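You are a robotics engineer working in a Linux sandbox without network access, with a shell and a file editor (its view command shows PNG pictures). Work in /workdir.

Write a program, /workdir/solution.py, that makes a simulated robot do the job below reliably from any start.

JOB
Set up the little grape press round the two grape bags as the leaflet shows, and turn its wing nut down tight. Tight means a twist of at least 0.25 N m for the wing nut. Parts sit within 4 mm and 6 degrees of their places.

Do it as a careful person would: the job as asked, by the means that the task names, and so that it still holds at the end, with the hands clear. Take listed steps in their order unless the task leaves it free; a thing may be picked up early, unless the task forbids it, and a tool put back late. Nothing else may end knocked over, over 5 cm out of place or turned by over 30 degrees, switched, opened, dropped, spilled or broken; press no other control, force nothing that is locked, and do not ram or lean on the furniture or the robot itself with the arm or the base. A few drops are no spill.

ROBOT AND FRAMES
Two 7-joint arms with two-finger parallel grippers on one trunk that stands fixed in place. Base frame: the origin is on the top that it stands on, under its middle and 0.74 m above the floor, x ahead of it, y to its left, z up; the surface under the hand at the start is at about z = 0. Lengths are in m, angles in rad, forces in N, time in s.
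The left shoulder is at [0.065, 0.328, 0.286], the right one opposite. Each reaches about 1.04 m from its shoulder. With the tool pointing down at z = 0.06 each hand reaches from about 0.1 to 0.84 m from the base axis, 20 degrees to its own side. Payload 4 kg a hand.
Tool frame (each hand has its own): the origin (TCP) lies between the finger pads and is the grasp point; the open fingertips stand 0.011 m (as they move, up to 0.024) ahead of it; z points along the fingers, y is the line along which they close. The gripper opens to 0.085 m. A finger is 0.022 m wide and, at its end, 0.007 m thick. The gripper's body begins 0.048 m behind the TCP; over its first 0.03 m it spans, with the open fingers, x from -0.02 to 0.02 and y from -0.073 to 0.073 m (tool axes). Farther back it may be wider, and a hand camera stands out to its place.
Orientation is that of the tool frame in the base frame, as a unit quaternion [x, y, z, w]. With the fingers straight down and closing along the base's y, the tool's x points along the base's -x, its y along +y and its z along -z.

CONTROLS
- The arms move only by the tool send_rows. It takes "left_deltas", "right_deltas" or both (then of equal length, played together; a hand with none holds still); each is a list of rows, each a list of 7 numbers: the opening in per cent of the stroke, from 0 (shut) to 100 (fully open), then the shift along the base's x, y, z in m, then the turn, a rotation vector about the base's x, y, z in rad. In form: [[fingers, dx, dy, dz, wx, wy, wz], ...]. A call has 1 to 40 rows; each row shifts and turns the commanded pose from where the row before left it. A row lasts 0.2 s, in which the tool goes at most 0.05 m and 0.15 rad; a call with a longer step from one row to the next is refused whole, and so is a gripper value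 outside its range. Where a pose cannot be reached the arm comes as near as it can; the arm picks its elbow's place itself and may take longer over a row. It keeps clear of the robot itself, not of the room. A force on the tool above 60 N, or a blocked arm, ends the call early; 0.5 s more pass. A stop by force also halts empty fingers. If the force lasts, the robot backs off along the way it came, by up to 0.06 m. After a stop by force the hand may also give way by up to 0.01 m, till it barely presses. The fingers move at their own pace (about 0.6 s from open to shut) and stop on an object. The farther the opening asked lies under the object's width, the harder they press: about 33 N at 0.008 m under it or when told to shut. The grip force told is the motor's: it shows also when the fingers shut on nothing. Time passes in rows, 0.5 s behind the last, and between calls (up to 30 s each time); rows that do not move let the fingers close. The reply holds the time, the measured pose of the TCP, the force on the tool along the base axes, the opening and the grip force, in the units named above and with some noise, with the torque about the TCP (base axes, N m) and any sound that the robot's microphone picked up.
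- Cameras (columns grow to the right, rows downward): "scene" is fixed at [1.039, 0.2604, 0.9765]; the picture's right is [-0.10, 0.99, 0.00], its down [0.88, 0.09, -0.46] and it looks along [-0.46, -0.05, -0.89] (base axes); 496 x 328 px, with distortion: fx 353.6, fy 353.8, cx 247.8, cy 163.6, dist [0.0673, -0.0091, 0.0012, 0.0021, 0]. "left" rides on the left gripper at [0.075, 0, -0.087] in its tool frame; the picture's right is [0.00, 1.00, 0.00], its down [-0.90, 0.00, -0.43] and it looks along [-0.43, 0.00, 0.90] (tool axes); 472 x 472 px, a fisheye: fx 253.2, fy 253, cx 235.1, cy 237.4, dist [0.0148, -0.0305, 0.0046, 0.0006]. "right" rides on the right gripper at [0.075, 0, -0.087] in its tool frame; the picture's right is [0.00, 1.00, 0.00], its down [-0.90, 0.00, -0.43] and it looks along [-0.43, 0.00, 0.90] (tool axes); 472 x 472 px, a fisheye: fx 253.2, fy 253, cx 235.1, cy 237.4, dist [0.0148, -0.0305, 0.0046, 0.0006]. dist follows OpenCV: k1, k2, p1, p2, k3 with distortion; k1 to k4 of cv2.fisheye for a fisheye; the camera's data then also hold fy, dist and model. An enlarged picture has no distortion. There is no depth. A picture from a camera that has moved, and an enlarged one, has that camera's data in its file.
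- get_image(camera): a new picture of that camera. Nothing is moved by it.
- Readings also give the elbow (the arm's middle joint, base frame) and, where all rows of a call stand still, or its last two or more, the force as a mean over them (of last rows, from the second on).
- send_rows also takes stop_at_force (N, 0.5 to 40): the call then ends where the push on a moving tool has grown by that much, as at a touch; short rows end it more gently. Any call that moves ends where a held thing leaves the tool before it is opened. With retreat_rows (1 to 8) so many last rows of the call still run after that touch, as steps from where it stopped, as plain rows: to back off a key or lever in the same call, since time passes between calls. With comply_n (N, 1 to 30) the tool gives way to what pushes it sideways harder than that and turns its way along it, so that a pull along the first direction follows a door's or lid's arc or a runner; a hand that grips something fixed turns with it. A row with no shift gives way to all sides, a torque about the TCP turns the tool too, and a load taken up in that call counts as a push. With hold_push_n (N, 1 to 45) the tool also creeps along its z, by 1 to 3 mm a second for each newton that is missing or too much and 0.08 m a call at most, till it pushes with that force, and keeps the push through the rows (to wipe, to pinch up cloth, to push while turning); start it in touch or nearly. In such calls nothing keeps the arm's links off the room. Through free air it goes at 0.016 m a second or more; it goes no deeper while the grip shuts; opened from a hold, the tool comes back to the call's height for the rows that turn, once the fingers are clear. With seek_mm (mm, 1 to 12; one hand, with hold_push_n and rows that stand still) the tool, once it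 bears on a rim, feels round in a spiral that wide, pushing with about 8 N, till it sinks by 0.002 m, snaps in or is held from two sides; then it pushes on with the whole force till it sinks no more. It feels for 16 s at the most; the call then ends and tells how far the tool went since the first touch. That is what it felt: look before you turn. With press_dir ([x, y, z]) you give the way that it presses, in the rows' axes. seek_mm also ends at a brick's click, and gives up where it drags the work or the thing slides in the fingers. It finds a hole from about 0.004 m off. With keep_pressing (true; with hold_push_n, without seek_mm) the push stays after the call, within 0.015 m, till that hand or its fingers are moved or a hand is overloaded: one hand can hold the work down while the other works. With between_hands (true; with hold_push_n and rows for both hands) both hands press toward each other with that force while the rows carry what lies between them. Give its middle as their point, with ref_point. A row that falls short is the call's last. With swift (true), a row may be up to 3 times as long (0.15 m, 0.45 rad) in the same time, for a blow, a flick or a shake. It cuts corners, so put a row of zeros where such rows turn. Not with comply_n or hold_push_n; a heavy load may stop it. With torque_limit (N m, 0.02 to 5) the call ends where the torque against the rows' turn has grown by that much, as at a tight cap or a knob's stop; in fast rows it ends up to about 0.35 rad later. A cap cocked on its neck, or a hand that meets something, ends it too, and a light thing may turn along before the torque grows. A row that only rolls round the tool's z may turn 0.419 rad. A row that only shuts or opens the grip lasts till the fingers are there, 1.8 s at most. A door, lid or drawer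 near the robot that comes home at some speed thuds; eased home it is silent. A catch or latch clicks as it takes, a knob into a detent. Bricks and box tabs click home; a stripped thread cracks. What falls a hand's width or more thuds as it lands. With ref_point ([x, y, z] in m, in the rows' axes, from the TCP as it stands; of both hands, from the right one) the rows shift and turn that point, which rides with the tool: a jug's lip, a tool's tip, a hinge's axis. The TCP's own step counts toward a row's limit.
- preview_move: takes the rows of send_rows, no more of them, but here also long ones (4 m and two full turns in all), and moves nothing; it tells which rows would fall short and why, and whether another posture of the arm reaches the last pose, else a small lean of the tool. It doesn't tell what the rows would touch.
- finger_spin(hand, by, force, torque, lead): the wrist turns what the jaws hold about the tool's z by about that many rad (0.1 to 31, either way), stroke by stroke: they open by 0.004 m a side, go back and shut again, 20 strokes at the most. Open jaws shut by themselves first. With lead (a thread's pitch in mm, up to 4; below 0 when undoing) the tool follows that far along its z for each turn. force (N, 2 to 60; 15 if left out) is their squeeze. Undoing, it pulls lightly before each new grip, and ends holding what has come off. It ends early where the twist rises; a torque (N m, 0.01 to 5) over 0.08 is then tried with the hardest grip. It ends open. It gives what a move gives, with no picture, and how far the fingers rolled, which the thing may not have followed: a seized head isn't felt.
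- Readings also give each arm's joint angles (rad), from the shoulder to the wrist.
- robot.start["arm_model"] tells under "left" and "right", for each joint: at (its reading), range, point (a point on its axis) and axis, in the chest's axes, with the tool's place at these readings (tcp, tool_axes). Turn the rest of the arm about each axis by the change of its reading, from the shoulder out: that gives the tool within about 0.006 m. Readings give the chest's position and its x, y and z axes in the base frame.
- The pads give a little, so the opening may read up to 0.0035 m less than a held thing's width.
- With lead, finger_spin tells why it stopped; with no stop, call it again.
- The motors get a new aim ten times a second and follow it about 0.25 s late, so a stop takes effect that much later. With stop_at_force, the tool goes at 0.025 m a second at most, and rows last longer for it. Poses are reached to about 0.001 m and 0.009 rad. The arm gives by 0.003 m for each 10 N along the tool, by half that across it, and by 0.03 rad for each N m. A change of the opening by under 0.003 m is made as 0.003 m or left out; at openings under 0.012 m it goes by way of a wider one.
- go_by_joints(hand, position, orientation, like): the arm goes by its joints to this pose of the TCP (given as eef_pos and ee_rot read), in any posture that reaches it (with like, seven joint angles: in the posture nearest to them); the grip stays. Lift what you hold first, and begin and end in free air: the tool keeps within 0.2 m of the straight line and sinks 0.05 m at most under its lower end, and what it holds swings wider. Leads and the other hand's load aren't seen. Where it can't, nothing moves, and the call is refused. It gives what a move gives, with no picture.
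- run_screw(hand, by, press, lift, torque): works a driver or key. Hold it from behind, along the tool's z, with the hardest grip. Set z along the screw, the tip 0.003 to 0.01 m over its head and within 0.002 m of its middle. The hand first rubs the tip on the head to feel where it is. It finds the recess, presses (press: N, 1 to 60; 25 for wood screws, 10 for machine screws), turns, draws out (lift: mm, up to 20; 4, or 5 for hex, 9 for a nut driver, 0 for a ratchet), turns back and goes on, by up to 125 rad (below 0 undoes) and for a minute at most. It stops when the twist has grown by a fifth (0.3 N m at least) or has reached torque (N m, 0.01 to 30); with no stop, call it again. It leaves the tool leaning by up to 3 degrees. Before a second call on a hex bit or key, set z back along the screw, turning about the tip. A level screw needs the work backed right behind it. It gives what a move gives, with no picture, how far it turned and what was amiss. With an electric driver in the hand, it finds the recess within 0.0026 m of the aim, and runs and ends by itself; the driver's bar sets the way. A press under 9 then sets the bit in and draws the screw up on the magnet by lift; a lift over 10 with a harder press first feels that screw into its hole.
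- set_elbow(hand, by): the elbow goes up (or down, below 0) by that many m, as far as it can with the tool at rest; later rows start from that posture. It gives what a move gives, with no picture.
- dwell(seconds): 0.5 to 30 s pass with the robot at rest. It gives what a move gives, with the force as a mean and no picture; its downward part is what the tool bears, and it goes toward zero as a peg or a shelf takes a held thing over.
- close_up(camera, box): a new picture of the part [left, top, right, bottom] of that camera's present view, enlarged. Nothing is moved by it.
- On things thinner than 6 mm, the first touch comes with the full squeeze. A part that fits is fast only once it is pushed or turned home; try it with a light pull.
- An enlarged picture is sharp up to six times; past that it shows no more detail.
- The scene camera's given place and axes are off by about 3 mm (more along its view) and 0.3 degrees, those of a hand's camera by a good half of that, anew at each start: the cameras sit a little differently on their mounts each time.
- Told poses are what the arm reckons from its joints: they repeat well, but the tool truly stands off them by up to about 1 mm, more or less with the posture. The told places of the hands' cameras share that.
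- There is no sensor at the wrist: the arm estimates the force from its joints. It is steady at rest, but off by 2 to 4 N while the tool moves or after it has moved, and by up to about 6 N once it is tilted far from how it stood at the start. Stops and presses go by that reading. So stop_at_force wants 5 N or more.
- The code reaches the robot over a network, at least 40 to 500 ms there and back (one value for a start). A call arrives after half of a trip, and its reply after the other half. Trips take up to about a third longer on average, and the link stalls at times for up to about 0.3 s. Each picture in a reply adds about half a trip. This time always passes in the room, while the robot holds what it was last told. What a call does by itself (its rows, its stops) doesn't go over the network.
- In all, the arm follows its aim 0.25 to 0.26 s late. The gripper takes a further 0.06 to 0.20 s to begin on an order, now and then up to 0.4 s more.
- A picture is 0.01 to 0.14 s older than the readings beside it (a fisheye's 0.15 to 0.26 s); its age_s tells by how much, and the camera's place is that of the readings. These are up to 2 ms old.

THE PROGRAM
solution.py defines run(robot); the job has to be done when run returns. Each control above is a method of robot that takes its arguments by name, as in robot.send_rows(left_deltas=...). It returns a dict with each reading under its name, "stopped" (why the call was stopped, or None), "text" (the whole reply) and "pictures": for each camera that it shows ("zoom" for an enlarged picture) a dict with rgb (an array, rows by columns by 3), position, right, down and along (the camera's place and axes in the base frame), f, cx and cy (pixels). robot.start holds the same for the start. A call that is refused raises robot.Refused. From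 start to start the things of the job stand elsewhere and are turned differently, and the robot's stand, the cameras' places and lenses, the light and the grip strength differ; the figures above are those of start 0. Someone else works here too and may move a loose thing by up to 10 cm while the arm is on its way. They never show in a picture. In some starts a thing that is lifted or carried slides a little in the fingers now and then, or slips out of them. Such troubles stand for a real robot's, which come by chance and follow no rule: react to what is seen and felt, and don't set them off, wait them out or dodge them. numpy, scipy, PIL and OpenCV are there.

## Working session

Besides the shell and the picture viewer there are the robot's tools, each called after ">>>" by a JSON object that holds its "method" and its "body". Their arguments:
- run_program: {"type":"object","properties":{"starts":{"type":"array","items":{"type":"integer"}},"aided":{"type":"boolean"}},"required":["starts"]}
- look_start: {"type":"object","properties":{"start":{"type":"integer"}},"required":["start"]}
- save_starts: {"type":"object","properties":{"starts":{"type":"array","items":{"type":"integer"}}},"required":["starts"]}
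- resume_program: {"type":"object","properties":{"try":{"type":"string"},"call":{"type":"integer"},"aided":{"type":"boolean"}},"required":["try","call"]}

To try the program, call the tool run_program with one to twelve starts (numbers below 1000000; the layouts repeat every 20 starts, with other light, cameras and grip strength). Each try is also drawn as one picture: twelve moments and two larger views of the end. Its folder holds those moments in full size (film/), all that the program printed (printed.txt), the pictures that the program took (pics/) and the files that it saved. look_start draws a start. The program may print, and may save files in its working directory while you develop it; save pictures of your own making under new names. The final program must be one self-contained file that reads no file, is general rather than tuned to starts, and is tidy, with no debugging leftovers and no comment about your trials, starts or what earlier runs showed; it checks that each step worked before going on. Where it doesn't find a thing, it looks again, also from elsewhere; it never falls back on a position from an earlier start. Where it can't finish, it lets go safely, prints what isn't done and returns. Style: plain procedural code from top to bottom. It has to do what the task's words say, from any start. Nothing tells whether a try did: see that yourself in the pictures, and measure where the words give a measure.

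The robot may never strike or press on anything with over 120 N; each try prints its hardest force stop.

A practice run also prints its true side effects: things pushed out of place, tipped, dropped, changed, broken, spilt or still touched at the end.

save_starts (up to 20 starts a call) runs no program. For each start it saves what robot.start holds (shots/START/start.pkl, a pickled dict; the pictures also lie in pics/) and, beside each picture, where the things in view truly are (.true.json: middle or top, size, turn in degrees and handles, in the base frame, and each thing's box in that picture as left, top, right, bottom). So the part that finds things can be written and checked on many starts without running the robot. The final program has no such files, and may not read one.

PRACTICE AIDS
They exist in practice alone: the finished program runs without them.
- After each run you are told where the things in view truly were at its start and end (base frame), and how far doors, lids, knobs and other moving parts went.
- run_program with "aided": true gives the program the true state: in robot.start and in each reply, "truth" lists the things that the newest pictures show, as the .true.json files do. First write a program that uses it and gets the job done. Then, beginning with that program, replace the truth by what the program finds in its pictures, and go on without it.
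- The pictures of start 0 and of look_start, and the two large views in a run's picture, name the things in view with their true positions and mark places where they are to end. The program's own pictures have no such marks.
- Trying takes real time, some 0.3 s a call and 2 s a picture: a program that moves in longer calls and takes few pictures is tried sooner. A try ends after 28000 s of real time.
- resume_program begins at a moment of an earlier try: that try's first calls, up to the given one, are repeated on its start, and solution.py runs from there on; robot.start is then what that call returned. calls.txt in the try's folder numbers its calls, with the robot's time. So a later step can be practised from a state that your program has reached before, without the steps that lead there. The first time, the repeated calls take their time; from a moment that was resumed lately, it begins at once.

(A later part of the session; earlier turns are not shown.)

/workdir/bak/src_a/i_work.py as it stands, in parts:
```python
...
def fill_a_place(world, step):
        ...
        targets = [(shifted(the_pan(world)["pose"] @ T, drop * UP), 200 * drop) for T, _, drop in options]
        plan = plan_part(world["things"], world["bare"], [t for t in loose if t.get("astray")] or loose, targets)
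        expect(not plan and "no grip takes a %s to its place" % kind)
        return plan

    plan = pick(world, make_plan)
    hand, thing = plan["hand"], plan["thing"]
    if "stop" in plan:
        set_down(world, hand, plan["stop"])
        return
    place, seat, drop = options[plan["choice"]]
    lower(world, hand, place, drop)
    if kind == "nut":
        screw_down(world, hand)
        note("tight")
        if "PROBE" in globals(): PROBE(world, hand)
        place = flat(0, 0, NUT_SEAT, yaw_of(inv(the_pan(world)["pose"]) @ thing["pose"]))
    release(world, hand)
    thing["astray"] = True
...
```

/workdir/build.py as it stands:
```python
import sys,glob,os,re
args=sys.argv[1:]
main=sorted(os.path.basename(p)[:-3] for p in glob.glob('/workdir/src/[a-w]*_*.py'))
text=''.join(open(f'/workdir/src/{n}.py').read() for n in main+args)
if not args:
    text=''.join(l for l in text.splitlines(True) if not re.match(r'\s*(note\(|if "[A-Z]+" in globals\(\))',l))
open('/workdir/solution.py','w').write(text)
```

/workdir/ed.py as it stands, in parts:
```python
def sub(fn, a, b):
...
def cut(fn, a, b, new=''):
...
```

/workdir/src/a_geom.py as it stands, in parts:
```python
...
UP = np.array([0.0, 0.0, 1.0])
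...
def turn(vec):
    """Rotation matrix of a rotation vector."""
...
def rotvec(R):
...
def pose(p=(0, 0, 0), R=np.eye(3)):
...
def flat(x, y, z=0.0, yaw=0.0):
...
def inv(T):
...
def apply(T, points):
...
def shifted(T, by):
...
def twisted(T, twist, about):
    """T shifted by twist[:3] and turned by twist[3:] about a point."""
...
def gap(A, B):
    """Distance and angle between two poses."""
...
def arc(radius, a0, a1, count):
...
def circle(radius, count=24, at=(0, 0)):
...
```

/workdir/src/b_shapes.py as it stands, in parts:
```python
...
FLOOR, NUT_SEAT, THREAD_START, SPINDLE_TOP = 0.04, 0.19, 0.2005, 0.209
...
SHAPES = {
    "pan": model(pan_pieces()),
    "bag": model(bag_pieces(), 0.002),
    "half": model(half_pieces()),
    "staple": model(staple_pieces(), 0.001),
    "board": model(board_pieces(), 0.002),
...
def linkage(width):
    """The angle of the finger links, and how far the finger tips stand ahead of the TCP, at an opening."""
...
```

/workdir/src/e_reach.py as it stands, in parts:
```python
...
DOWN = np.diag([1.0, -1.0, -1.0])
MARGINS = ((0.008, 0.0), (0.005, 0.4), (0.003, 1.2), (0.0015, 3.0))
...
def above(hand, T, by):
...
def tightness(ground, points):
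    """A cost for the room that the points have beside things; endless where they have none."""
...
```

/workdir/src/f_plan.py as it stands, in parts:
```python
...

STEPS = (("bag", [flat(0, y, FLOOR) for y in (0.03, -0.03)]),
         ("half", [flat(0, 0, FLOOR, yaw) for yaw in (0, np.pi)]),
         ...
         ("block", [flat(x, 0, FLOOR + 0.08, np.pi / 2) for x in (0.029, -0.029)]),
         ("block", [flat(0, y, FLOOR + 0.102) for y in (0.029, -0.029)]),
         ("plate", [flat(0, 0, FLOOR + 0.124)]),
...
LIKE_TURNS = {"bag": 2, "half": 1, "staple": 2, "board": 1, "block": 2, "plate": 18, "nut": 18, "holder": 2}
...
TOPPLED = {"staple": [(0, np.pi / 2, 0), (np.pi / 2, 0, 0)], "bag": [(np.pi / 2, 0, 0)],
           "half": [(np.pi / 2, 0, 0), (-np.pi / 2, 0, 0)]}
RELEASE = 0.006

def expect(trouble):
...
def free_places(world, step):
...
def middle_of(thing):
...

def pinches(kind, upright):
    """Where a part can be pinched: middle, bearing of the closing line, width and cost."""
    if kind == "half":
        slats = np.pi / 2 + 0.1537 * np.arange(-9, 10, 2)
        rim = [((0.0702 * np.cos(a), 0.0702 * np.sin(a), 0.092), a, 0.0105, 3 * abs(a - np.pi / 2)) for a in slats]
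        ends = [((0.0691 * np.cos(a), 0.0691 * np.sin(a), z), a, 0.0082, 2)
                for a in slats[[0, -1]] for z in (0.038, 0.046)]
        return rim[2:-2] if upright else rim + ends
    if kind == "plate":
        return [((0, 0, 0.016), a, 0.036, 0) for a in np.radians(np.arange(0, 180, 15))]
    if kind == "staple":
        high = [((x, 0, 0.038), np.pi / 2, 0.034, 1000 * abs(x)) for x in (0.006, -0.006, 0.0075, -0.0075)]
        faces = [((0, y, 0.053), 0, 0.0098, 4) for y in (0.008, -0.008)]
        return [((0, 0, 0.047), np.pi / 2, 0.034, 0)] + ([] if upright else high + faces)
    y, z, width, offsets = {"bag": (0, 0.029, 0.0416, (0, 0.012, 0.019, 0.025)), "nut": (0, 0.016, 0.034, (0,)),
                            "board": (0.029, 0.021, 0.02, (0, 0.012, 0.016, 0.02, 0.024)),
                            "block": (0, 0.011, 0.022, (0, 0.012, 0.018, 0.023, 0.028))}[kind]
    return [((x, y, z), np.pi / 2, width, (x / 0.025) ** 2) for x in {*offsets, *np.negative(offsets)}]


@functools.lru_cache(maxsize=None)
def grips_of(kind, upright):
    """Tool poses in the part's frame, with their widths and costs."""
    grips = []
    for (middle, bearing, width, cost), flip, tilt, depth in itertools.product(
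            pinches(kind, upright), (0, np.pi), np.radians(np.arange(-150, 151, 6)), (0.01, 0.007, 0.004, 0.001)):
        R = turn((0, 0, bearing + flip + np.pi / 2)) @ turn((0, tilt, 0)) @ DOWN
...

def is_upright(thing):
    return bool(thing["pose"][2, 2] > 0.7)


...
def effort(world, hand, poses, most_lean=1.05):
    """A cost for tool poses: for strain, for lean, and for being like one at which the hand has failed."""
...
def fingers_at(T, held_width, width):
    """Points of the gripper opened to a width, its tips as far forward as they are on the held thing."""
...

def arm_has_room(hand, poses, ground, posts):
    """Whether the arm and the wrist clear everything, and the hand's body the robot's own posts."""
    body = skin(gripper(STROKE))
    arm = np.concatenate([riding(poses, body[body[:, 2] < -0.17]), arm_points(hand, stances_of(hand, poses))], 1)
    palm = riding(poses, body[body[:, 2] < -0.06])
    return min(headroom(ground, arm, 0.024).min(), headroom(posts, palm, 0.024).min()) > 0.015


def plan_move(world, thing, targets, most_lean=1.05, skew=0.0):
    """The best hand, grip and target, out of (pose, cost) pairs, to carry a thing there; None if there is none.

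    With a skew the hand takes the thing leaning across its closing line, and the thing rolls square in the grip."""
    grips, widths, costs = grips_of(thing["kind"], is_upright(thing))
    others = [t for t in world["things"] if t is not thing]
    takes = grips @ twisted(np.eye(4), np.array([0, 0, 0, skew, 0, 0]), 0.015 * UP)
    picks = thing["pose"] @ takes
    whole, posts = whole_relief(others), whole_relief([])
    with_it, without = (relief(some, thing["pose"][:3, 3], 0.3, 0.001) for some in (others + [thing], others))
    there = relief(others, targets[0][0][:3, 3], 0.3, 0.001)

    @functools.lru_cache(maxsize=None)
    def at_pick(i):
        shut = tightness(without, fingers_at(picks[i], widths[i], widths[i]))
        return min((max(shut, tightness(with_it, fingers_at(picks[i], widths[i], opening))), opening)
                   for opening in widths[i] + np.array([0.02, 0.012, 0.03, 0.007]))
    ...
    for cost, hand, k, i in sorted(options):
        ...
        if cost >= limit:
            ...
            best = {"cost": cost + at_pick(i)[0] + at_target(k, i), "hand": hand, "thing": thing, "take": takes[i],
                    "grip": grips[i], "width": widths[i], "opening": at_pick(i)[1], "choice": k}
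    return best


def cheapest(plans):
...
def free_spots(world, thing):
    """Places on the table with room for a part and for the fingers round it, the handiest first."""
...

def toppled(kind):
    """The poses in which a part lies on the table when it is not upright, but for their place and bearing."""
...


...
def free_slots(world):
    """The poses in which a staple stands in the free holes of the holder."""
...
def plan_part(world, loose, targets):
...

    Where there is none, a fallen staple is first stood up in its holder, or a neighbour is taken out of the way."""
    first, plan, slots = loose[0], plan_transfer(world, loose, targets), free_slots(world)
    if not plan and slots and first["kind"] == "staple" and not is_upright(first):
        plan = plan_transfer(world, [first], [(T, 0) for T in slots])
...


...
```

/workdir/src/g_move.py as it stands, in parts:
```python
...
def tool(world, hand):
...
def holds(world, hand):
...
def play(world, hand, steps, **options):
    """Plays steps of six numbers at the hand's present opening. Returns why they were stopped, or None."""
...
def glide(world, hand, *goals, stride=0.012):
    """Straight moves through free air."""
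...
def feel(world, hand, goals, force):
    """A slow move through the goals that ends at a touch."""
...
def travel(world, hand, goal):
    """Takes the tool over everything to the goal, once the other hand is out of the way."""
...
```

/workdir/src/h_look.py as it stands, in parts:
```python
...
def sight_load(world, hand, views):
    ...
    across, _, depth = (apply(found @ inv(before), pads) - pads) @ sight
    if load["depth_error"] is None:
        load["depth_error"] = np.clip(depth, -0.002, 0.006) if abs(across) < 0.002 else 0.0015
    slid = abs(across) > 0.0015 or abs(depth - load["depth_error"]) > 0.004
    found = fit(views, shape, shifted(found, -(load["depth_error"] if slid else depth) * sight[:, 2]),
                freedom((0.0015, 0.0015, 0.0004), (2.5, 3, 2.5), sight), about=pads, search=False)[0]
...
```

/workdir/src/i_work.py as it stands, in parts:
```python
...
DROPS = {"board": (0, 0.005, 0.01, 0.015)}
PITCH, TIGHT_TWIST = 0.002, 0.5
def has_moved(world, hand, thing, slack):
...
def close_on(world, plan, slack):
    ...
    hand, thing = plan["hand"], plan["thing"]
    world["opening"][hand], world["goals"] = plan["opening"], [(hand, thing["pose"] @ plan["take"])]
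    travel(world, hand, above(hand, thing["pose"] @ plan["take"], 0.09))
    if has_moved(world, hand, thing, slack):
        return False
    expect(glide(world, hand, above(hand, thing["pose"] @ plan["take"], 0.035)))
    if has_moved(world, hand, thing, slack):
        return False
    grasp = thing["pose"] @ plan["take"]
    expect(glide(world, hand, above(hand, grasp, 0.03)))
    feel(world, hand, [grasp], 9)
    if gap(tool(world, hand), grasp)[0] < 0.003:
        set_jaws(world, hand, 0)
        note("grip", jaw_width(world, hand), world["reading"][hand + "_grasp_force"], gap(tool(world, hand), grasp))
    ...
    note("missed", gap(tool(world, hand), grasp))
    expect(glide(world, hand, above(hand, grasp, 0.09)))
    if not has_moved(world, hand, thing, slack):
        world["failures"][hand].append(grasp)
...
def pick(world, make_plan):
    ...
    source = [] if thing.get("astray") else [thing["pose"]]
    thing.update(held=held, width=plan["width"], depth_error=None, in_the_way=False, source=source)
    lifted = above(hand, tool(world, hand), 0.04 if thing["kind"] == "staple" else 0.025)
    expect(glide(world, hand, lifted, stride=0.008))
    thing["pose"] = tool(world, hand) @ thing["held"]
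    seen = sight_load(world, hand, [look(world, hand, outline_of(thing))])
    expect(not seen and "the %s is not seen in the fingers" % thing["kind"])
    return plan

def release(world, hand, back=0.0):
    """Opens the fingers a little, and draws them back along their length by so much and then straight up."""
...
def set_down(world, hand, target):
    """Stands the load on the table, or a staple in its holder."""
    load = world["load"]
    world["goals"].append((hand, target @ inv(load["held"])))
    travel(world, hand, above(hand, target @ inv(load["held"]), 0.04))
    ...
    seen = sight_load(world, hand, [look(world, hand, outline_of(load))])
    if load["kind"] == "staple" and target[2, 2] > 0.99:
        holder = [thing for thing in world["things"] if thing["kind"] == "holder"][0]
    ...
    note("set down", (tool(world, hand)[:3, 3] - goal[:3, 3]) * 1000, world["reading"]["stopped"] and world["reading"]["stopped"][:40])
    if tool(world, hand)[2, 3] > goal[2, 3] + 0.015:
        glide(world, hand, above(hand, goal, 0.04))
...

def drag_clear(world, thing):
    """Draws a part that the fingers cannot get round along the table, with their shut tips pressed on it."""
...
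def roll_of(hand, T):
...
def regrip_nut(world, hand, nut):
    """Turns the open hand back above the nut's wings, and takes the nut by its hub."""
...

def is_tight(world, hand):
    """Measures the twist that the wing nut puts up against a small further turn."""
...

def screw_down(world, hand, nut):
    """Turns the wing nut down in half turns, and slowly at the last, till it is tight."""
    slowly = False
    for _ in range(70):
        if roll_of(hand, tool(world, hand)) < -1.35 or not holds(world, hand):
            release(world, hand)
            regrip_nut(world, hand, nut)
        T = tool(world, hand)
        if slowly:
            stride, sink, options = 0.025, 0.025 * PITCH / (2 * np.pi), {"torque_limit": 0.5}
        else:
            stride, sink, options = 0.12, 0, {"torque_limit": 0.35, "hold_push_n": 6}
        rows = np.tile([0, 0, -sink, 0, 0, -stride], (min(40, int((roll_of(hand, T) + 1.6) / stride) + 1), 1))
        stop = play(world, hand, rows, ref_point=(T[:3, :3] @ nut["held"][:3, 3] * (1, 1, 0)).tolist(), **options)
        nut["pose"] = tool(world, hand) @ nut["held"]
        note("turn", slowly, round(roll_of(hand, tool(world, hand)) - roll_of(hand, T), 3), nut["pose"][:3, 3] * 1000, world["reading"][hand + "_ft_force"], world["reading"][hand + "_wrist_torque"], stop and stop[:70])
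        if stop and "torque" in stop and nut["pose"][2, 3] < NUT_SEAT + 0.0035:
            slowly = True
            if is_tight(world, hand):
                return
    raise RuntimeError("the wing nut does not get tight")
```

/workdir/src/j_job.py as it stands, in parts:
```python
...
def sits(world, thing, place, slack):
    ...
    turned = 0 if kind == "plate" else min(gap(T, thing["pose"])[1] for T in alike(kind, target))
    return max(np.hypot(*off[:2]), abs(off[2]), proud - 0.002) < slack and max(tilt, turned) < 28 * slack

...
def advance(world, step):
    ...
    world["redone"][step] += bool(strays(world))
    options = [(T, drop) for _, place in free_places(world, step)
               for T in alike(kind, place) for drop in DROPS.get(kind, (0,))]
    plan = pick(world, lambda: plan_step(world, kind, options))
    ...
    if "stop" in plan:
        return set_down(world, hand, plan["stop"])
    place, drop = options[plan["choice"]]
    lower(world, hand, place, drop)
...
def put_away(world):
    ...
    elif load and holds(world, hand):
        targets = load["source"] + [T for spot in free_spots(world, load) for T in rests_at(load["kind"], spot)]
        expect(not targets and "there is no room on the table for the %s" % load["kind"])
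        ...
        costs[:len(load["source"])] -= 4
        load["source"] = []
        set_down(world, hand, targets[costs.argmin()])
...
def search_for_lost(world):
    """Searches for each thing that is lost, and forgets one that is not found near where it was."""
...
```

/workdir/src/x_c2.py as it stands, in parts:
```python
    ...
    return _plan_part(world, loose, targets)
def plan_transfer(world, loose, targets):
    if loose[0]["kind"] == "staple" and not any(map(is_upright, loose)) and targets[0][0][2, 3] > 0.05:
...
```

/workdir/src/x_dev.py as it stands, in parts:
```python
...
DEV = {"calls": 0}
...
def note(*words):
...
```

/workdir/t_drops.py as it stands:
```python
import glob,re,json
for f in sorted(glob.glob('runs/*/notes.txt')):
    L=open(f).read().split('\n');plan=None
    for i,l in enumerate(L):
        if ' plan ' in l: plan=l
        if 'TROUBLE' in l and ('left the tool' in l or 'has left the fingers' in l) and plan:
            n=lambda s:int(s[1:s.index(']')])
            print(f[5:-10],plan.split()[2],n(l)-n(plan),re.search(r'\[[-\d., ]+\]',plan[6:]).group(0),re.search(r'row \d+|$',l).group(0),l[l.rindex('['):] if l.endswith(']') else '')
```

```bash
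cd /workdir && for r in 166 157; do echo == $r; grep "STEP\|REGRIP\|BACK" runs/038_start$r/notes.txt | sed 's/\[[0-9]*\] STEP//; s/, /,/g; s/\.0\([],]\)/\1/g; s/ None//' | awk '/REGRIP/||/BACK/{printf "%s %s %s; ",$2,$3,$4; next} {n++; if(n%3==1||n>'$([ $r = 166 ] && echo 60 || echo 70)') print $1,$2,$5,$6,$7}' | cut -c1-230; done
```

```text
== 166
1.467 [0.1,0.02,0.05,0.07] [-107] [93] [-2,87,-93,-3]
1.31 [-0.01,0.07,0.06,0.04] [-116] [93] [-2,87,-93,-3]
1.159 [-0.04,0.05,-0.04,-0.01] [-125] [93] [-2,87,-93,-3]
1.014 [-0.04,-0.07,0.01,-0.07] [-134] [93] [-2,87,-93,-3]
0.862 [-0.13,-0.06,-0.14,-0.06] [-143] [93] [-2,87,-93,-3]
0.708 [-0.03,-0.08,-0.04,0] [-153] [93] [-2,87,-93,-3]
0.559 [-0.07,0,0.01,-0.07] [-162] [93] [-2,87,-93,-3]
0.406 [-0.1,-0.11,0.03,-0.07] [-177] [93] [-2,87,-93,-3]
0.249 [0.13,0.07,0.11,0] [-178] [93] [-2,87,-93,-4]
0.108 [0.01,-0.13,0.01,-0.13] [-179] [92] [-3,87,-93,-4]
-0.038 [0.13,0.2,0.05,0.12] [-178] [92] [-3,87,-93,-4]
-0.191 [0.06,-0.07,0.05,-0.07] [176] [92] [-3,87,-93,-4]
-0.342 [0.04,0.07,0.12,0.12] [167] [92] [-3,87,-93,-4]
-0.491 [0.18,0.16,0.12,0.07] [158] [92] [-3,87,-93,-5]
-0.643 [0.15,-0.01,0.05,0.04] [149] [91] [-4,87,-93,-5]
-0.795 [0.42,0.17,0.04,0.11] [140] [91] [-4,87,-94,-5]
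-0.938 [0.4,0.36,0.26,-0.03] [132] [90] [-5,86,-94,-6]
-1.088 [0.7,0.69,0.38,0.37] [128] [89] [-6,86,-94,-7]
-1.246 [0.45,0.44,0.26,0.31] [127] [89] [-6,86,-95,-7]
-1.408 [0.09,-0.19,-0.04,-0.08] [127] [89] [-6,86,-95,-7]
-1.543 [0.77,0.62,0.47,0.44] [121] [88] [-7,85,-95,-8]
REGRIP  ; 2.251 [0.35,0.33,0.28,0.27] [122] [88] [-7,85,-95,-8]
2.198 [0.4,0.3,0.37,0.28] [122] [88] [-7,85,-95,-8]
2.152 [0.26,0.21,0.1,0.02] [122] [88] [-7,85,-95,-8]
2.098 [0.11,0.05,0.04,-0.1] [122] [88] [-7,85,-95,-8]
2.051 [0.18,0,0.05,-0.04] [122] [88] [-7,85,-95,-7]
2.005 [0.58,0.43,0.3,0.45] [121] [88] [-7,85,-95,-8]
1.951 [0.63,0.57,0.5,0.43] [121] [87] [-7,85,-95,-8]
1.9 [0.59,0.52,0.56,0.29] [120] [87] [-8,85,-95,-8]
1.852 [0.57,0.55,0.42,0.35] [120] [87] [-8,85,-95,-8]
1.794 [0.53,0.48,0.34,0.26] [120] [87] [-8,85,-95,-8]
1.748 [0.51,0.43,0.2,0.35] [120] [87] [-8,85,-95,-8]
1.698 [0.35,0.32,0.16,0.17] [119] [87] [-8,85,-95,-8]
1.647 [0.23,0.18,0.07,0.11] [119] [87] [-8,85,-95,-8]
1.597 [0.31,0.16,0.19,0.11] [119] [87] [-8,85,-95,-8]
1.563 [0.73,0.69,0.58,0.48] [119] [87] [-8,85,-96,-8]
1.514 [0.83,0.66,0.73,0.56] [116] [86] [-9,84,-96,-9]
1.462 [0.92,0.81,0.92,1] [113] [86] [-9,84,-96,-10]
1.416 [0.92,1.24,0.77,0.77] [111] [85] [-10,84,-97,-10]
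1.376 [1.46,1.31,1.25,0.88] [109] [84] [-11,83,-97,-11]
1.324 [1.41,1.24,1.35,0.79] [106] [83] [-11,83,-97,-11]
1.277 [1.39,1.17,1.38,1.42] [103] [83] [-12,82,-98,-12]
BACK 1.276 0.56; BACK 1.288 0.35; BACK 1.306 0.06; BACK 1.319 -0.01; BACK 1.338 -0.1; BACK 1.355 -0.14; BACK 1.372 -0.04; BACK 1.395 -0.01; 
== 157
1.412 [0.19,0.2,0.19,0.24] [-104] [-141] [-3,-3,-93,-93]
1.256 [0.12,0.11,0.03,0.08] [-113] [-141] [-3,-3,-93,-93]
1.103 [0.15,0.18,0.22,0.23] [-121] [-141] [-3,-3,-93,-93]
0.948 [0.26,0.26,0.27,0.22] [-130] [-141] [-3,-3,-93,-93]
0.801 [0.13,0.1,0.14,0.17] [-139] [-141] [-3,-3,-93,-93]
0.654 [0.27,0.28,0.35,0.36] [-147] [-141] [-3,-3,-93,-93]
0.499 [0.33,0.35,0.32,0.42] [-156] [-141] [-3,-3,-93,-93]
0.35 [0.25,0.25,0.27,0.37] [-164] [-141] [-3,-3,-93,-93]
0.201 [0.12,0.1,0.03,0.03] [-173] [-141] [-3,-3,-93,-93]
0.047 [-0.05,-0.06,0.03,0.04] [179] [-141] [-3,-3,-93,-93]
-0.104 [0.18,0.27,0.25,0.26] [170] [-141] [-3,-3,-93,-93]
-0.255 [0.16,0.16,0.16,0.23] [162] [-141] [-3,-3,-93,-93]
-0.406 [0.05,0.14,0.06,0.13] [153] [-141] [-3,-3,-93,-93]
-0.554 [-0.04,-0.04,-0.02,-0.02] [145] [-141] [-3,-3,-93,-93]
-0.711 [0.02,0.08,0.1,0.02] [136] [-141] [-3,-3,-93,-93]
-0.862 [0.1,0.09,0.04,0.03] [127] [-141] [-3,-3,-93,-93]
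-1.007 [0.07,0.09,0.02,0.08] [119] [-141] [-3,-3,-93,-93]
-1.169 [0.2,0.22,0.27,0.28] [110] [-141] [-3,-3,-93,-93]
-1.312 [0.37,0.37,0.28,0.21] [100] [-141] [-3,-3,-93,-92]
-1.465 [0.25,0.17,0.14,0.25] [92] [-141] [-3,-2,-93,-92]
REGRIP  ; 1.542 [0.58,0.46,0.48,0.48] [84] [-141] [-3,-2,-92,-92]
1.39 [0.48,0.37,0.29,0.26] [81] [-140] [-3,-2,-92,-92]
1.237 [0.42,0.39,0.32,0.2] [81] [-140] [-3,-2,-92,-92]
1.087 [0.65,0.57,0.5,0.32] [74] [-140] [-3,-2,-91,-91]
1.039 [0.52,0.59,0.51,0.57] [71] [-140] [-3,-2,-92,-91]
0.991 [0.74,0.47,0.6,0.27] [69] [-140] [-3,-2,-92,-91]
0.939 [0.88,0.71,0.39,0.5] [66] [-140] [-3,-2,-92,-91]
0.893 [0.66,0.67,0.67,0.52] [63] [-140] [-3,-2,-92,-91]
0.843 [0.94,0.47,0.57,0.69] [60] [-140] [-3,-2,-92,-91]
0.791 [0.9,0.61,0.62,0.51] [58] [-140] [-3,-2,-92,-91]
0.741 [0.95,0.78,0.73,0.49] [57] [-140] [-3,-2,-92,-91]
0.687 [0.64,0.59,0.21,0.32] [56] [-140] [-3,-2,-92,-91]
0.639 [0.62,0.3,0.51,0.19] [55] [-140] [-3,-2,-92,-91]
0.583 [0.56,0.5,0.46,0.1] [55] [-140] [-3,-2,-92,-91]
0.531 [0.44,0.37,0,-0.03] [55] [-140] [-3,-2,-92,-91]
0.483 [0.35,0.3,-0.06,-0.04] [54] [-140] [-3,-2,-92,-91]
0.431 [0.39,0.04,0.12,0.04] [55] [-140] [-3,-2,-92,-92]
0.38 [0.33,0.31,0.28,0.12] [55] [-140] [-3,-2,-92,-92]
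0.336 [0.37,0.31,0.39,0.54] [54] [-140] [-3,-2,-92,-92]
0.285 [1.17,0.57,0.85,0.29] [51] [-140] [-3,-2,-92,-92]
0.243 [1.35,0.56,0.58,0.77] [49] [-141] [-3,-2,-92,-92]
0.191 [1.6,1.2,1.19,0.85] [46] [-141] [-3,-2,-92,-92]
0.145 [1.66,1.15,1.02,0.88] [44] [-141] [-3,-2,-92,-92]
0.098 [1.71,1.4,1.09,0.93] [41] [-141] [-3,-2,-92,-92]
BACK 0.104 0.18; BACK 0.118 0.31; BACK 0.136 0.24; BACK 0.156 -0.01; BACK 0.172 0.13; BACK 0.195 -0.18; BACK 0.215 0.19; BACK 0.233 -0.17; 
```

```bash
cd /workdir
python t_drops.py | awk '{print $2}' | sort | uniq -c; grep -h SEARCH runs/0[23]*/notes.txt | awk '{k=$3; t=$8; if ($4>0.57) print k, (t<20?"up":t<70?"lean":t<120?"side":"down")}' | sort | uniq -c; grep -n "LIKE_TURNS\|alike(" src/[a-w]*.py | cut -c1-150; grep -n "^LOOKS" -A4 src/d_find.py
```

```text
      7 bag
     15 block
      9 board
      9 half
      2 nut
     14 plate
      7 staple
      5 bag side
      6 bag up
      1 block side
     42 block up
      4 board side
     14 board up
      3 half down
      2 half lean
      3 half side
      9 half up
      5 nut side
      5 nut up
     10 plate down
     19 plate up
      3 staple down
      4 staple lean
     36 staple side
     20 staple up
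src/f_plan.py:13:LIKE_TURNS = {"bag": 2, "half": 1, "staple": 2, "board": 1, "block": 2, "plate": 18, "nut": 18, "holder": 2}
src/f_plan.py:96:def alike(kind, T):
src/f_plan.py:98:    return [T @ flat(0, 0, 0, 2 * np.pi * k / LIKE_TURNS[kind]) for k in range(LIKE_TURNS[kind])]
src/f_plan.py:193:    rests = [T for rest in toppled(kind) for T in alike(kind, rest)] if kind == "staple" else [np.eye(4)]
src/h_look.py:72:        turned = abs(wrap(yaw_of(a["pose"]) - yaw_of(b["pose"]), 2 * np.pi / LIKE_TURNS.get(a["kind"], 1)))
src/h_look.py:173:    thing["pose"] = min(alike(kind, T), key=lambda option: gap(option, thing["pose"])[1])
src/hh_search.py:105:                for tilt in tilts for a in np.arange(0, 2 * np.pi / LIKE_TURNS[kind], 0.28 / np.sin(tilt))]
src/j_job.py:24:    turned = 0 if kind == "plate" else min(gap(T, thing["pose"])[1] for T in alike(kind, target))
src/j_job.py:67:               for T in alike(kind, place) for drop in DROPS.get(kind, (0,))]
11:LOOKS = {"pan": ("red",), "bag": ("purple",), "half": ("wood", "dark"), "staple": ("yellow",), "board": ("wood",),
12-         "block": ("wood",), "plate": ("dark",), "nut": ("red",), "holder": ("wood", "yellow")}
13-YAWS = {"pan": range(0, 360, 6), "half": range(0, 360, 10), "board": range(0, 360, 10), "plate": (0,)}
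14-TABLE_LOW, TABLE_CELL, TABLE_SIZE = np.array([-0.35, -0.9]), 0.005, (290, 400)
15-
```

```bash
cd /workdir && grep SEARCH runs/0[23]*/notes.txt | awk '$4>0.57 && $8>20 && $3!="staple"' | sed 's/runs.//; s/.notes.txt//' | awk '{k=substr($1,1,13) $3; if(!(k in s)) print; s[k]=1}' | cut -c1-190
```

```text
021_start12:[63] SEARCH half 0.84 [0.319, 0.03, 0.037] 90 [([0.32, 0.03, 0.036], 4.0, 90), ([0.32, 0.508, 0.05], -161.0, 0)]
022_start9:[139] SEARCH half 0.75 [0.509, 0.027, 0.085] 119 [([0.391, 0.176, 0.09], 45.0, 0), ([0.508, 0.027, 0.085], -170.0, 119)]
024_start58:[402] SEARCH plate 0.78 [0.419, 0.152, 0.149] 159 [([0.418, 0.151, 0.15], -73.0, 158)]
024_start58:[839] SEARCH half 0.63 [0.376, 0.082, 0.136] 171 []
024_start58:[882] SEARCH block 0.82 [0.426, -0.013, 0.045] 70 []
024_start60:[383] SEARCH plate 0.81 [0.045, 0.154, 0.013] 178 [([0.044, 0.154, 0.013], 31.0, 180)]
024_start61:[517] SEARCH half 0.67 [0.376, 0.128, 0.09] 177 [([0.38, 0.14, 0.09], 58.0, 0), ([0.446, 0.099, 0.09], -122.0, 0)]
024_start61:[702] SEARCH board 0.64 [0.386, 0.127, 0.146] 99 [([0.439, 0.103, 0.105], -122.0, 0), ([0.385, 0.137, 0.105], 58.0, 0)]
025_start63:[484] SEARCH nut 0.75 [0.537, 0.455, 0.017] 90 [([0.538, 0.455, 0.017], -81.0, 90)]
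029_start120:[63] SEARCH bag 0.86 [0.38, 0.224, 0.063] 74 [([0.287, -0.071, 0.025], 128.0, 0), ([0.38, 0.225, 0.064], -142.0, 74)]
030_start134:[95] SEARCH half 0.8 [0.267, 0.029, 0.035] 90 [([0.267, 0.028, 0.036], -92.0, 90), ([0.541, 0.377, 0.05], 46.0, 0)]
035_start156:[97] SEARCH half 0.78 [0.275, 0.159, 0.058] 56 [([0.269, -0.339, 0.05], -75.0, 0), ([0.275, 0.158, 0.059], 72.0, 56)]
```

```bash
cd /workdir && cat ed.py | head -20 && python - <<'E'
from ed import *
# ---- symmetric turns; the nut may start on the spindle at any bearing
sub('f_plan','''"block": 2, "plate": 18, "nut": 18, "holder": 2}''','''"block": 2, "plate": 18, "nut": 2, "holder": 2}''')
sub('f_plan','''           "half": [(np.pi / 2, 0, 0), (-np.pi / 2, 0, 0)]}
''','''           "half": [(np.pi / 2, 0, 0), (-np.pi / 2, 0, 0)], "board": [(np.pi, 0, 0)], "plate": [(np.pi, 0, 0)],
           "nut": [(np.pi / 2, 0, 0), (np.pi, 0, 0)]}
# the turns from which a part that is let go on the table falls upright
ASLANT = {"bag": [(0, 0.65, 0), (0.28, 0.58, 0), (-0.28, 0.58, 0)], "plate": [(0.9, 0, 0)],
          "nut": [(0.6, 0, 0), (0.5, 0.4, 0), (-0.5, 0.4, 0), (0, 0.7, 0), (0, 1.1, 0)],
          "board": [(0.85, 0, 0), (-0.85, 0, 0), (0, 0.9, 0), (0, -0.9, 0)],
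          "half": [(0.35, 0, 0), (-0.3, 0, 0), (0, 0.55, 0), (0, -0.55, 0)]}
''')
sub('f_plan','''         ("block", [flat(0, y, FLOOR + 0.102) for y in (0.029, -0.029)]),''','''         ("block", [flat(0, 0, 0, NUT_DRAG) @ flat(0, y, FLOOR + 0.102) for y in (0.029, -0.029)]),''')
sub('f_plan','''STEPS = (("bag"''','''# the wing nut drags the upper blocks round a little as it bites, so they are laid that much against its way
NUT_DRAG = 0.02
STEPS = (("bag"''')
cut('f_plan','''def pinches(kind, upright):''','''def is_upright''','''def side_pinches(kind, upright):
    """Where a part can be pinched from its sides: middle, bearing of the closing line, width and cost."""
    if kind == "half":
        slats = np.pi / 2 + 0.1537 * np.arange(-9, 10, 2)
        top, foot = ([((0.0702 * np.cos(a), 0.0702 * np.sin(a), z), a, 0.0105, 3 * abs(a - np.pi / 2)) for a in slats]
                     for z in (0.092, 0.008))
        ends = [((0.0691 * np.cos(a), 0.0691 * np.sin(a), z), a, 0.0082, 2)
                for a in slats[[0, -1]] for z in (0.038, 0.046)]
        return top[2:-2] if upright else top + foot + ends
    if kind == "plate":
        return [((0, 0, 0.016), a, 0.036, 0) for a in np.radians(np.arange(0, 180, 15))]
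    if kind == "staple":
        high = [((x, 0, 0.038), np.pi / 2, 0.034, 1000 * abs(x)) for x in (0.006, -0.006, 0.0075, -0.0075)]
        faces = [((0, y, 0.053), 0, 0.0098, 4) for y in (0.008, -0.008)]
        return [((0, 0, 0.047), np.pi / 2, 0.034, 0)] + ([] if upright else high + faces)
    y, z, width, offsets = {"bag": (0, 0.029, 0.0416, (0, 0.012, 0.019, 0.025)), "nut": (0, 0.016, 0.034, (0,)),
                            "board": (0.029, 0.021, 0.02, (0, 0.012, 0.016, 0.02, 0.024)),
                            "block": (0, 0.011, 0.022, (0, 0.012, 0.018, 0.023, 0.028))}[kind]
    return [((x, y, z), np.pi / 2, width, (x / 0.025) ** 2) for x in {*offsets, *np.negative(offsets)}]


def face_pinches(kind):
    """Where a part that has fallen can be pinched by its top and its underside, and how thick it is there."""
    board = [*arc(0.056, 0.25, np.pi - 0.25, 7), (0.028, 0.008), (-0.028, 0.008)]
    return {"bag": ([(x, 0) for x in (0, 0.014, -0.014, 0.026, -0.026)], 0.05), "board": (board, 0.012),
            "nut": ([(0, 0.009), (0, -0.009)], 0.028), "plate": (circle(0.037, 12), 0.006)}.get(kind, ((), 0))


@functools.lru_cache(maxsize=None)
def grips_of(kind, upright, skew=0.0):
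    """Tool poses in the part's frame, with their widths and costs; with a skew they lean across the closing line."""
    pinches = [(flat(*middle, bearing + np.pi / 2), *rest) for middle, bearing, *rest in side_pinches(kind, upright)]
    spots, height = face_pinches(kind)
    pinches += [(pose((*spot, height / 2), turn((np.pi / 2, 0, 0))), height, 0) for spot in spots if not upright]
    grips = []
    for (frame, width, cost), flip, tilt, depth in itertools.product(
            pinches, (0, np.pi), np.radians(np.arange(-180, 180, 6)), (0.01, 0.007, 0.004, 0.001)):
        R = turn((0, 0, flip)) @ turn((0, tilt, 0)) @ DOWN @ turn((skew, 0, 0))
        grips.append((frame @ pose((depth - linkage(width)[1]) * R[:, 2], R), width,
                      cost + (0.01 - depth) ** 2 / 0.007 ** 2))
    return tuple(map(np.array, zip(*grips)))


''')
sub('f_plan','''def alike(kind, T):
    """All poses in which the part fills the same place."""
    return [T @ flat(0, 0, 0, 2 * np.pi * k / LIKE_TURNS[kind]) for k in range(LIKE_TURNS[kind])]
''','''def turned_round(T, count):
    return [T @ flat(0, 0, 0, 2 * np.pi * k / count) for k in range(count)]


def alike(kind, T):
    """All poses in which the part fills the same place."""
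    return turned_round(T, LIKE_TURNS[kind])
''')
sub('j_job','''    options = [(T, drop) for _, place in free_places(world, step)
               for T in alike(kind, place) for drop in DROPS.get(kind, (0,))]''','''    options = [(T, drop) for _, place in free_places(world, step) for drop in DROPS.get(kind, (0,))
               for T in (turned_round(place, 18) if kind == "nut" else alike(kind, place))]''')
sub('j_job','''max(tilt, turned) < 28 * slack''','''max(tilt, turned) < 23 * slack''')
# ---- picking from under an overhang
sub('f_plan','''def arm_has_room(''','''def closeness(thing, points):
    """A cost for the room that the points have round a thing, also under it; endless where they have none."""
    shape, points = SHAPES[thing["kind"]], apply(inv(thing["pose"]), points)
    points = points[np.linalg.norm(points - shape["middle"], axis=1) < shape["radius"] + 0.01]
    room = min((points @ piece["normals"].T - piece["offsets"]).max(1).min(initial=1)
               for piece in shape["pieces"] if piece["solid"])
    return min((price for margin, price in MARGINS if room >= margin), default=np.inf)


def arm_has_room(''')
sub('f_plan','''    With a skew the hand takes the thing leaning across its closing line, and the thing rolls square in the grip."""
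    grips, widths, costs = grips_of(thing["kind"], is_upright(thing))
    others = [t for t in world["things"] if t is not thing]
    takes = grips @ twisted(np.eye(4), np.array([0, 0, 0, skew, 0, 0]), 0.015 * UP)
    picks = thing["pose"] @ takes
''','''    With a skew the hand takes the thing leaning across its closing line, and the thing rolls square in the grip.
    The fingers come down from above, or, to get under a fallen thing, along their length at the last."""
    grips, widths, costs = grips_of(thing["kind"], is_upright(thing))
    takes = grips_of(thing["kind"], is_upright(thing), skew)[0]
    others, picks = [t for t in world["things"] if t is not thing], thing["pose"] @ takes
''')
sub('f_plan','''    @functools.lru_cache(maxsize=None)
    def at_pick(i):
        shut = tightness(without, fingers_at(picks[i], widths[i], widths[i]))
        return min((max(shut, tightness(with_it, fingers_at(picks[i], widths[i], opening))), opening)
                   for opening in widths[i] + np.array([0.02, 0.012, 0.03, 0.007]))
''','''    def on_the_way(i, opening, run_in):
        points = fingers_at(picks[i], widths[i], opening)
        cost = tightness(with_it, points - run_in * picks[i][:3, 2])
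        for back in np.arange(0, run_in, 0.01):
            nearer = points - back * picks[i][:3, 2]
            cost = cost if np.isinf(cost) else max(cost, 1 + tightness(without, nearer), 1 + closeness(thing, nearer))
        return cost

    @functools.lru_cache(maxsize=None)
    def at_pick(i):
        shut = tightness(without, fingers_at(picks[i], widths[i], widths[i]))
        ways = itertools.product(widths[i] + np.array([0.02, 0.012, 0.03, 0.007]),
                                 (0,) if is_upright(thing) else (0, 0.03))
        return min((shut if np.isinf(shut) else max(shut, on_the_way(i, *way)), *way) for way in ways)
''')
sub('f_plan','''"grip": grips[i], "width": widths[i], "opening": at_pick(i)[1], "choice": k}''','''"grip": grips[i], "width": widths[i], "opening": at_pick(i)[1], "run_in": at_pick(i)[2],
                    "choice": k}''')
cut('f_plan','''def toppled(kind):''','''def plan_transfer''','''def tipped(kind, tips):
    """The poses in which a part that is tipped by each of these turns touches the table."""
    poses = [pose(R=turn(tip)) for tip in tips]
    return [shifted(T, -apply(T, SHAPES[kind]["corners"])[:, 2].min() * UP) for T in poses]


def toppled(kind):
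    return tipped(kind, TOPPLED.get(kind, ()))


def over_spot(kind, spot, poses):
    """The poses with the part's middle over a spot, each turned every way."""
    return [flat(*spot, yaw) @ shifted(T, -apply(T, SHAPES[kind]["middle"]) * (1, 1, 0))
            for T in poses for yaw in np.radians(np.arange(0, 360, 30))]


def rests_at(kind, spot):
    """Poses in which a part is put down at a spot; a staple has to lie."""
    lying = [T for rest in toppled(kind) for T in alike(kind, rest)]
    return over_spot(kind, spot, lying if kind == "staple" else [np.eye(4)])


def plan_stop(world, thing, stops, skews=(0, 0.17, 0.3)):
    """The best move of a thing to one of the stops on the table, which are (pose, cost) pairs."""
    for skew in skews if stops else ():
        plan = cheapest(plan_move(world, thing, stops, skew=either) for either in {skew, -skew})
        if plan:
            return dict(plan, stop=stops[plan["choice"]][0])
    return None


def plan_righting(world, thing):
    """For a fallen part that cannot be stood up: a move that lets it fall upright, or else lays it in the open."""
    kind = thing["kind"]
    if is_upright(thing) or kind not in ASLANT:
        return None
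    aslant, lying = ([T for rest in rests for T in turned_round(rest, min(12, LIKE_TURNS[kind]))]
                     for rests in (tipped(kind, ASLANT[kind]), toppled(kind)))
    spots = sorted(free_spots(world, thing), key=lambda spot: np.linalg.norm(spot - middle_of(thing)) < 0.1)
    for poses, spot in itertools.product((aslant, lying), spots[:2]):
        stops = [(shifted(T, drop * UP), 300 * drop) for T in over_spot(kind, spot, poses) for drop in (0, 0.008)]
        plan = plan_stop(world, thing, stops, (0, 0.3, 0.6))
        if plan:
            return plan
    return None


def plan_removal(world, things):
    """The move of the first of the things that can be taken to a free spot, well away from where it is."""
    for thing in things:
        spots = sorted(free_spots(world, thing), key=lambda spot: np.linalg.norm(spot - middle_of(thing)) < 0.15)
        plans = (plan_stop(world, thing, [(T, 0) for T in rests_at(thing["kind"], spot)]) for spot in spots[:2])
        plan = next(filter(None, plans), None) or plan_righting(world, thing)
        if plan:
            return plan
    return None


''')
sub('f_plan','''    Where there is none, a fallen staple is first stood up in its holder, or a neighbour is taken out of the way."""
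    first, plan, slots = loose[0], plan_transfer(world, loose, targets), free_slots(world)
''','''    Where there is none, a fallen part is first righted (a staple in its holder), or a neighbour is taken away."""
    first, slots = loose[0], free_slots(world)
    plan = plan_transfer(world, loose, targets) or plan_righting(world, first)
''')
# ---- the work
sub('i_work','''    world["opening"][hand], world["goals"] = plan["opening"], [(hand, thing["pose"] @ plan["take"])]
    travel(world, hand, above(hand, thing["pose"] @ plan["take"], 0.09))
    if has_moved(world, hand, thing, slack):
        return False
    expect(glide(world, hand, above(hand, thing["pose"] @ plan["take"], 0.035)))
    if has_moved(world, hand, thing, slack):
        return False
    grasp = thing["pose"] @ plan["take"]
    expect(glide(world, hand, above(hand, grasp, 0.03)))
    feel(world, hand, [grasp], 9)
''','''    world["opening"][hand], world["goals"] = plan["opening"], [(hand, thing["pose"] @ plan["take"])]
    short_of = plan["take"] @ pose(-plan["run_in"] * UP)
    travel(world, hand, above(hand, thing["pose"] @ short_of, 0.09))
    if has_moved(world, hand, thing, slack):
        return False
    expect(glide(world, hand, above(hand, thing["pose"] @ short_of, 0.035)))
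    if has_moved(world, hand, thing, slack):
        return False
    entry, grasp = thing["pose"] @ short_of, thing["pose"] @ plan["take"]
    expect(glide(world, hand, above(hand, entry, 0.03)))
    feel(world, hand, [entry, grasp], 9)
''')
sub('i_work','''    expect(glide(world, hand, above(hand, grasp, 0.09)))
    if not has_moved''','''    out = shifted(entry, max(0, tool(world, hand)[2, 3] - entry[2, 3]) * UP)
    expect(glide(world, hand, out, above(hand, entry, 0.09)))
    if not has_moved''')
sub('i_work','''    thing.update(held=held, width=plan["width"], depth_error=None, in_the_way=False, source=source)
    lifted = above(hand, tool(world, hand), 0.04 if thing["kind"] == "staple" else 0.025)
''','''    thing.update(held=held, width=plan["width"], depth_error=None, in_the_way=False, balked=False, source=source)
    lifted = above(hand, tool(world, hand), 0.025 if is_upright(thing) and thing["kind"] != "staple" else 0.04)
''')
sub('i_work','''    expect(not seen and "the %s is not seen in the fingers" % thing["kind"])
    return plan''','''    expect(not seen and "stop" not in plan and "the %s is not seen in the fingers" % thing["kind"])
    return plan''')
sub('i_work','''    """Stands the load on the table, or a staple in its holder."""
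    load = world["load"]
''','''    """Puts the load on the table, or a staple in its holder. Unless it surely lies as meant, it counts as lost.

    A load that touches too early is tried elsewhere; if it does so there too, it has turned in the fingers."""
    load, kind = world["load"], world["load"]["kind"]
''')
sub('i_work','''    if load["kind"] == "staple" and target[2, 2] > 0.99:''','''    if kind == "staple" and target[2, 2] > 0.99:''')
cut('i_work','''    if tool(world, hand)[2, 3] > goal[2, 3] + 0.015:''','''def drag_clear''','''    early = tool(world, hand)[2, 3] > goal[2, 3] + 0.012
    if early and seen and not load["balked"]:
        load["balked"] = True
        glide(world, hand, above(hand, tool(world, hand), 0.04))
        raise RuntimeError("the %s cannot be set down there" % kind)
    aslant = kind != "staple" and target[2, 2] < 0.99
    release(world, hand, 0.035 * (aslant or kind == "half"))
    load.update(pose=target, astray=target[2, 2] < 0.99, lost=early or aslant or not seen)
    if load["lost"]:
        world["fallen"].add(kind)


''')
sub('j_job','''        return set_down(world, hand, plan["stop"])
''','''        set_down(world, hand, plan["stop"])
        return search_for_lost(world)
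''')
cut('j_job','''        targets = load["source"] + [T for spot''','''        load["source"] = []''','''        kind, spots = load["kind"], free_spots(world, load)
        as_held = tipped(kind, [rotvec((tool(world, hand) @ load["held"])[:3, :3])])
        stops = ([(T, -4) for T in load["source"]] + [(T, 0) for spot in spots for T in rests_at(kind, spot)]
                 + [(T, 8) for spot in spots for T in over_spot(kind, spot, as_held)])
        expect(not stops and "there is no room on the table for the %s" % kind)
        targets, costs = map(np.array, zip(*stops))
        costs = costs + effort(world, hand, targets @ inv(load["held"]), 1.1)
''')
# ---- a load that has turned in the fingers
sub('h_look','''    if load["depth_error"] is None:
        load["depth_error"] = np.clip(depth, -0.002, 0.006) if abs(across) < 0.002 else 0.0015
    slid = abs(across) > 0.0015 or abs(depth - load["depth_error"]) > 0.004
''','''    swung = gap(found, before)[1] > 0.15
    if load["depth_error"] is None:
        load["depth_error"] = 0.0015 if swung or abs(across) > 0.002 else np.clip(depth, -0.002, 0.006)
    slid = swung or abs(across) > 0.0015 or abs(depth - load["depth_error"]) > 0.004
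''')
# ---- tightening
cut('i_work','''def is_tight(''','''    raise RuntimeError("the wing nut does not get tight")''','''def screw_down(world, hand, nut):
    """Turns the wing nut down in half turns, and in small steps at the last, till it is tight.

    The wrist's torque is read roughly: the mean over three steps counts, less what it reads while the nut runs free."""
    running, steps = nut.setdefault("running", [world["reading"][hand + "_wrist_torque"][2]]), None
    for _ in range(200):
        if roll_of(hand, tool(world, hand)) < -1.5 or not holds(world, hand):
            release(world, hand)
            regrip_nut(world, hand, nut)
        T = tool(world, hand)
        if steps is None:
            rows = np.tile([0, 0, 0, 0, 0, -0.12], (min(40, int((roll_of(hand, T) + 1.6) / 0.12) + 1), 1))
            options = {"torque_limit": 0.35, "hold_push_n": 6}
        else:
            rows, options = np.tile([0, 0, -0.025 * PITCH / (2 * np.pi), 0, 0, -0.025], (2, 1)), {}
        stop = play(world, hand, rows, ref_point=(T[:3, :3] @ nut["held"][:3, 3] * (1, 1, 0)).tolist(), **options)
        nut["pose"], torque = tool(world, hand) @ nut["held"], world["reading"][hand + "_wrist_torque"][2]
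        note("turn", steps is not None, round(roll_of(hand, tool(world, hand)) - roll_of(hand, T), 3), round(nut["pose"][2, 3] * 1000, 1), round(torque, 2), round(np.median(running), 2), [t["yaw"] for t in DEV.get("truth", []) if t["name"] in ("wing nut", "thrust plate")], stop and stop[:70])
        if steps is not None:
            steps.append(torque)
            if len(steps) >= 3 and np.mean(steps[-3:]) - np.median(running) > TIGHT_TWIST:
                return
        elif nut["pose"][2, 3] > NUT_SEAT + 0.0025 or not stop:
            running.append(torque)
        elif "torque" in stop:
            steps = []
''')
E
grep -n "pinches(" src/[a-w]*.py t_*.py | cut -c1-100; python build.py && python lint.py; tail -c 600 src/i_work.py
```

```text
def sub(fn, a, b):
    fn='/workdir/src/'+fn+'.py'; s=open(fn).read(); assert s.count(a)==1, (fn,s.count(a),a); open(fn,'w').write(s.replace(a,b))
def cut(fn, a, b, new=''):
    fn='/workdir/src/'+fn+'.py'; s=open(fn).read(); i=s.index(a); j=s.index(b,i) if b else len(s); open(fn,'w').write(s[:i]+new+s[j:]); return s[i:j]
src/f_plan.py:68:def side_pinches(kind, upright):
src/f_plan.py:89:def face_pinches(kind):
src/f_plan.py:99:    pinches = [(flat(*middle, bearing + np.pi / 2), *rest) for middle, bearing, *re
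src/f_plan.py:100:    spots, height = face_pinches(kind)
lines 2230 long []
unused top ['run'] twice set()
oll_of(hand, T), 3), round(nut["pose"][2, 3] * 1000, 1), round(torque, 2), round(np.median(running), 2), [t["yaw"] for t in DEV.get("truth", []) if t["name"] in ("wing nut", "thrust plate")], stop and stop[:70])
        if steps is not None:
            steps.append(torque)
            if len(steps) >= 3 and np.mean(steps[-3:]) - np.median(running) > TIGHT_TWIST:
                return
        elif nut["pose"][2, 3] > NUT_SEAT + 0.0025 or not stop:
            running.append(torque)
        elif "torque" in stop:
            steps = []
    raise RuntimeError("the wing nut does not get tight")
```

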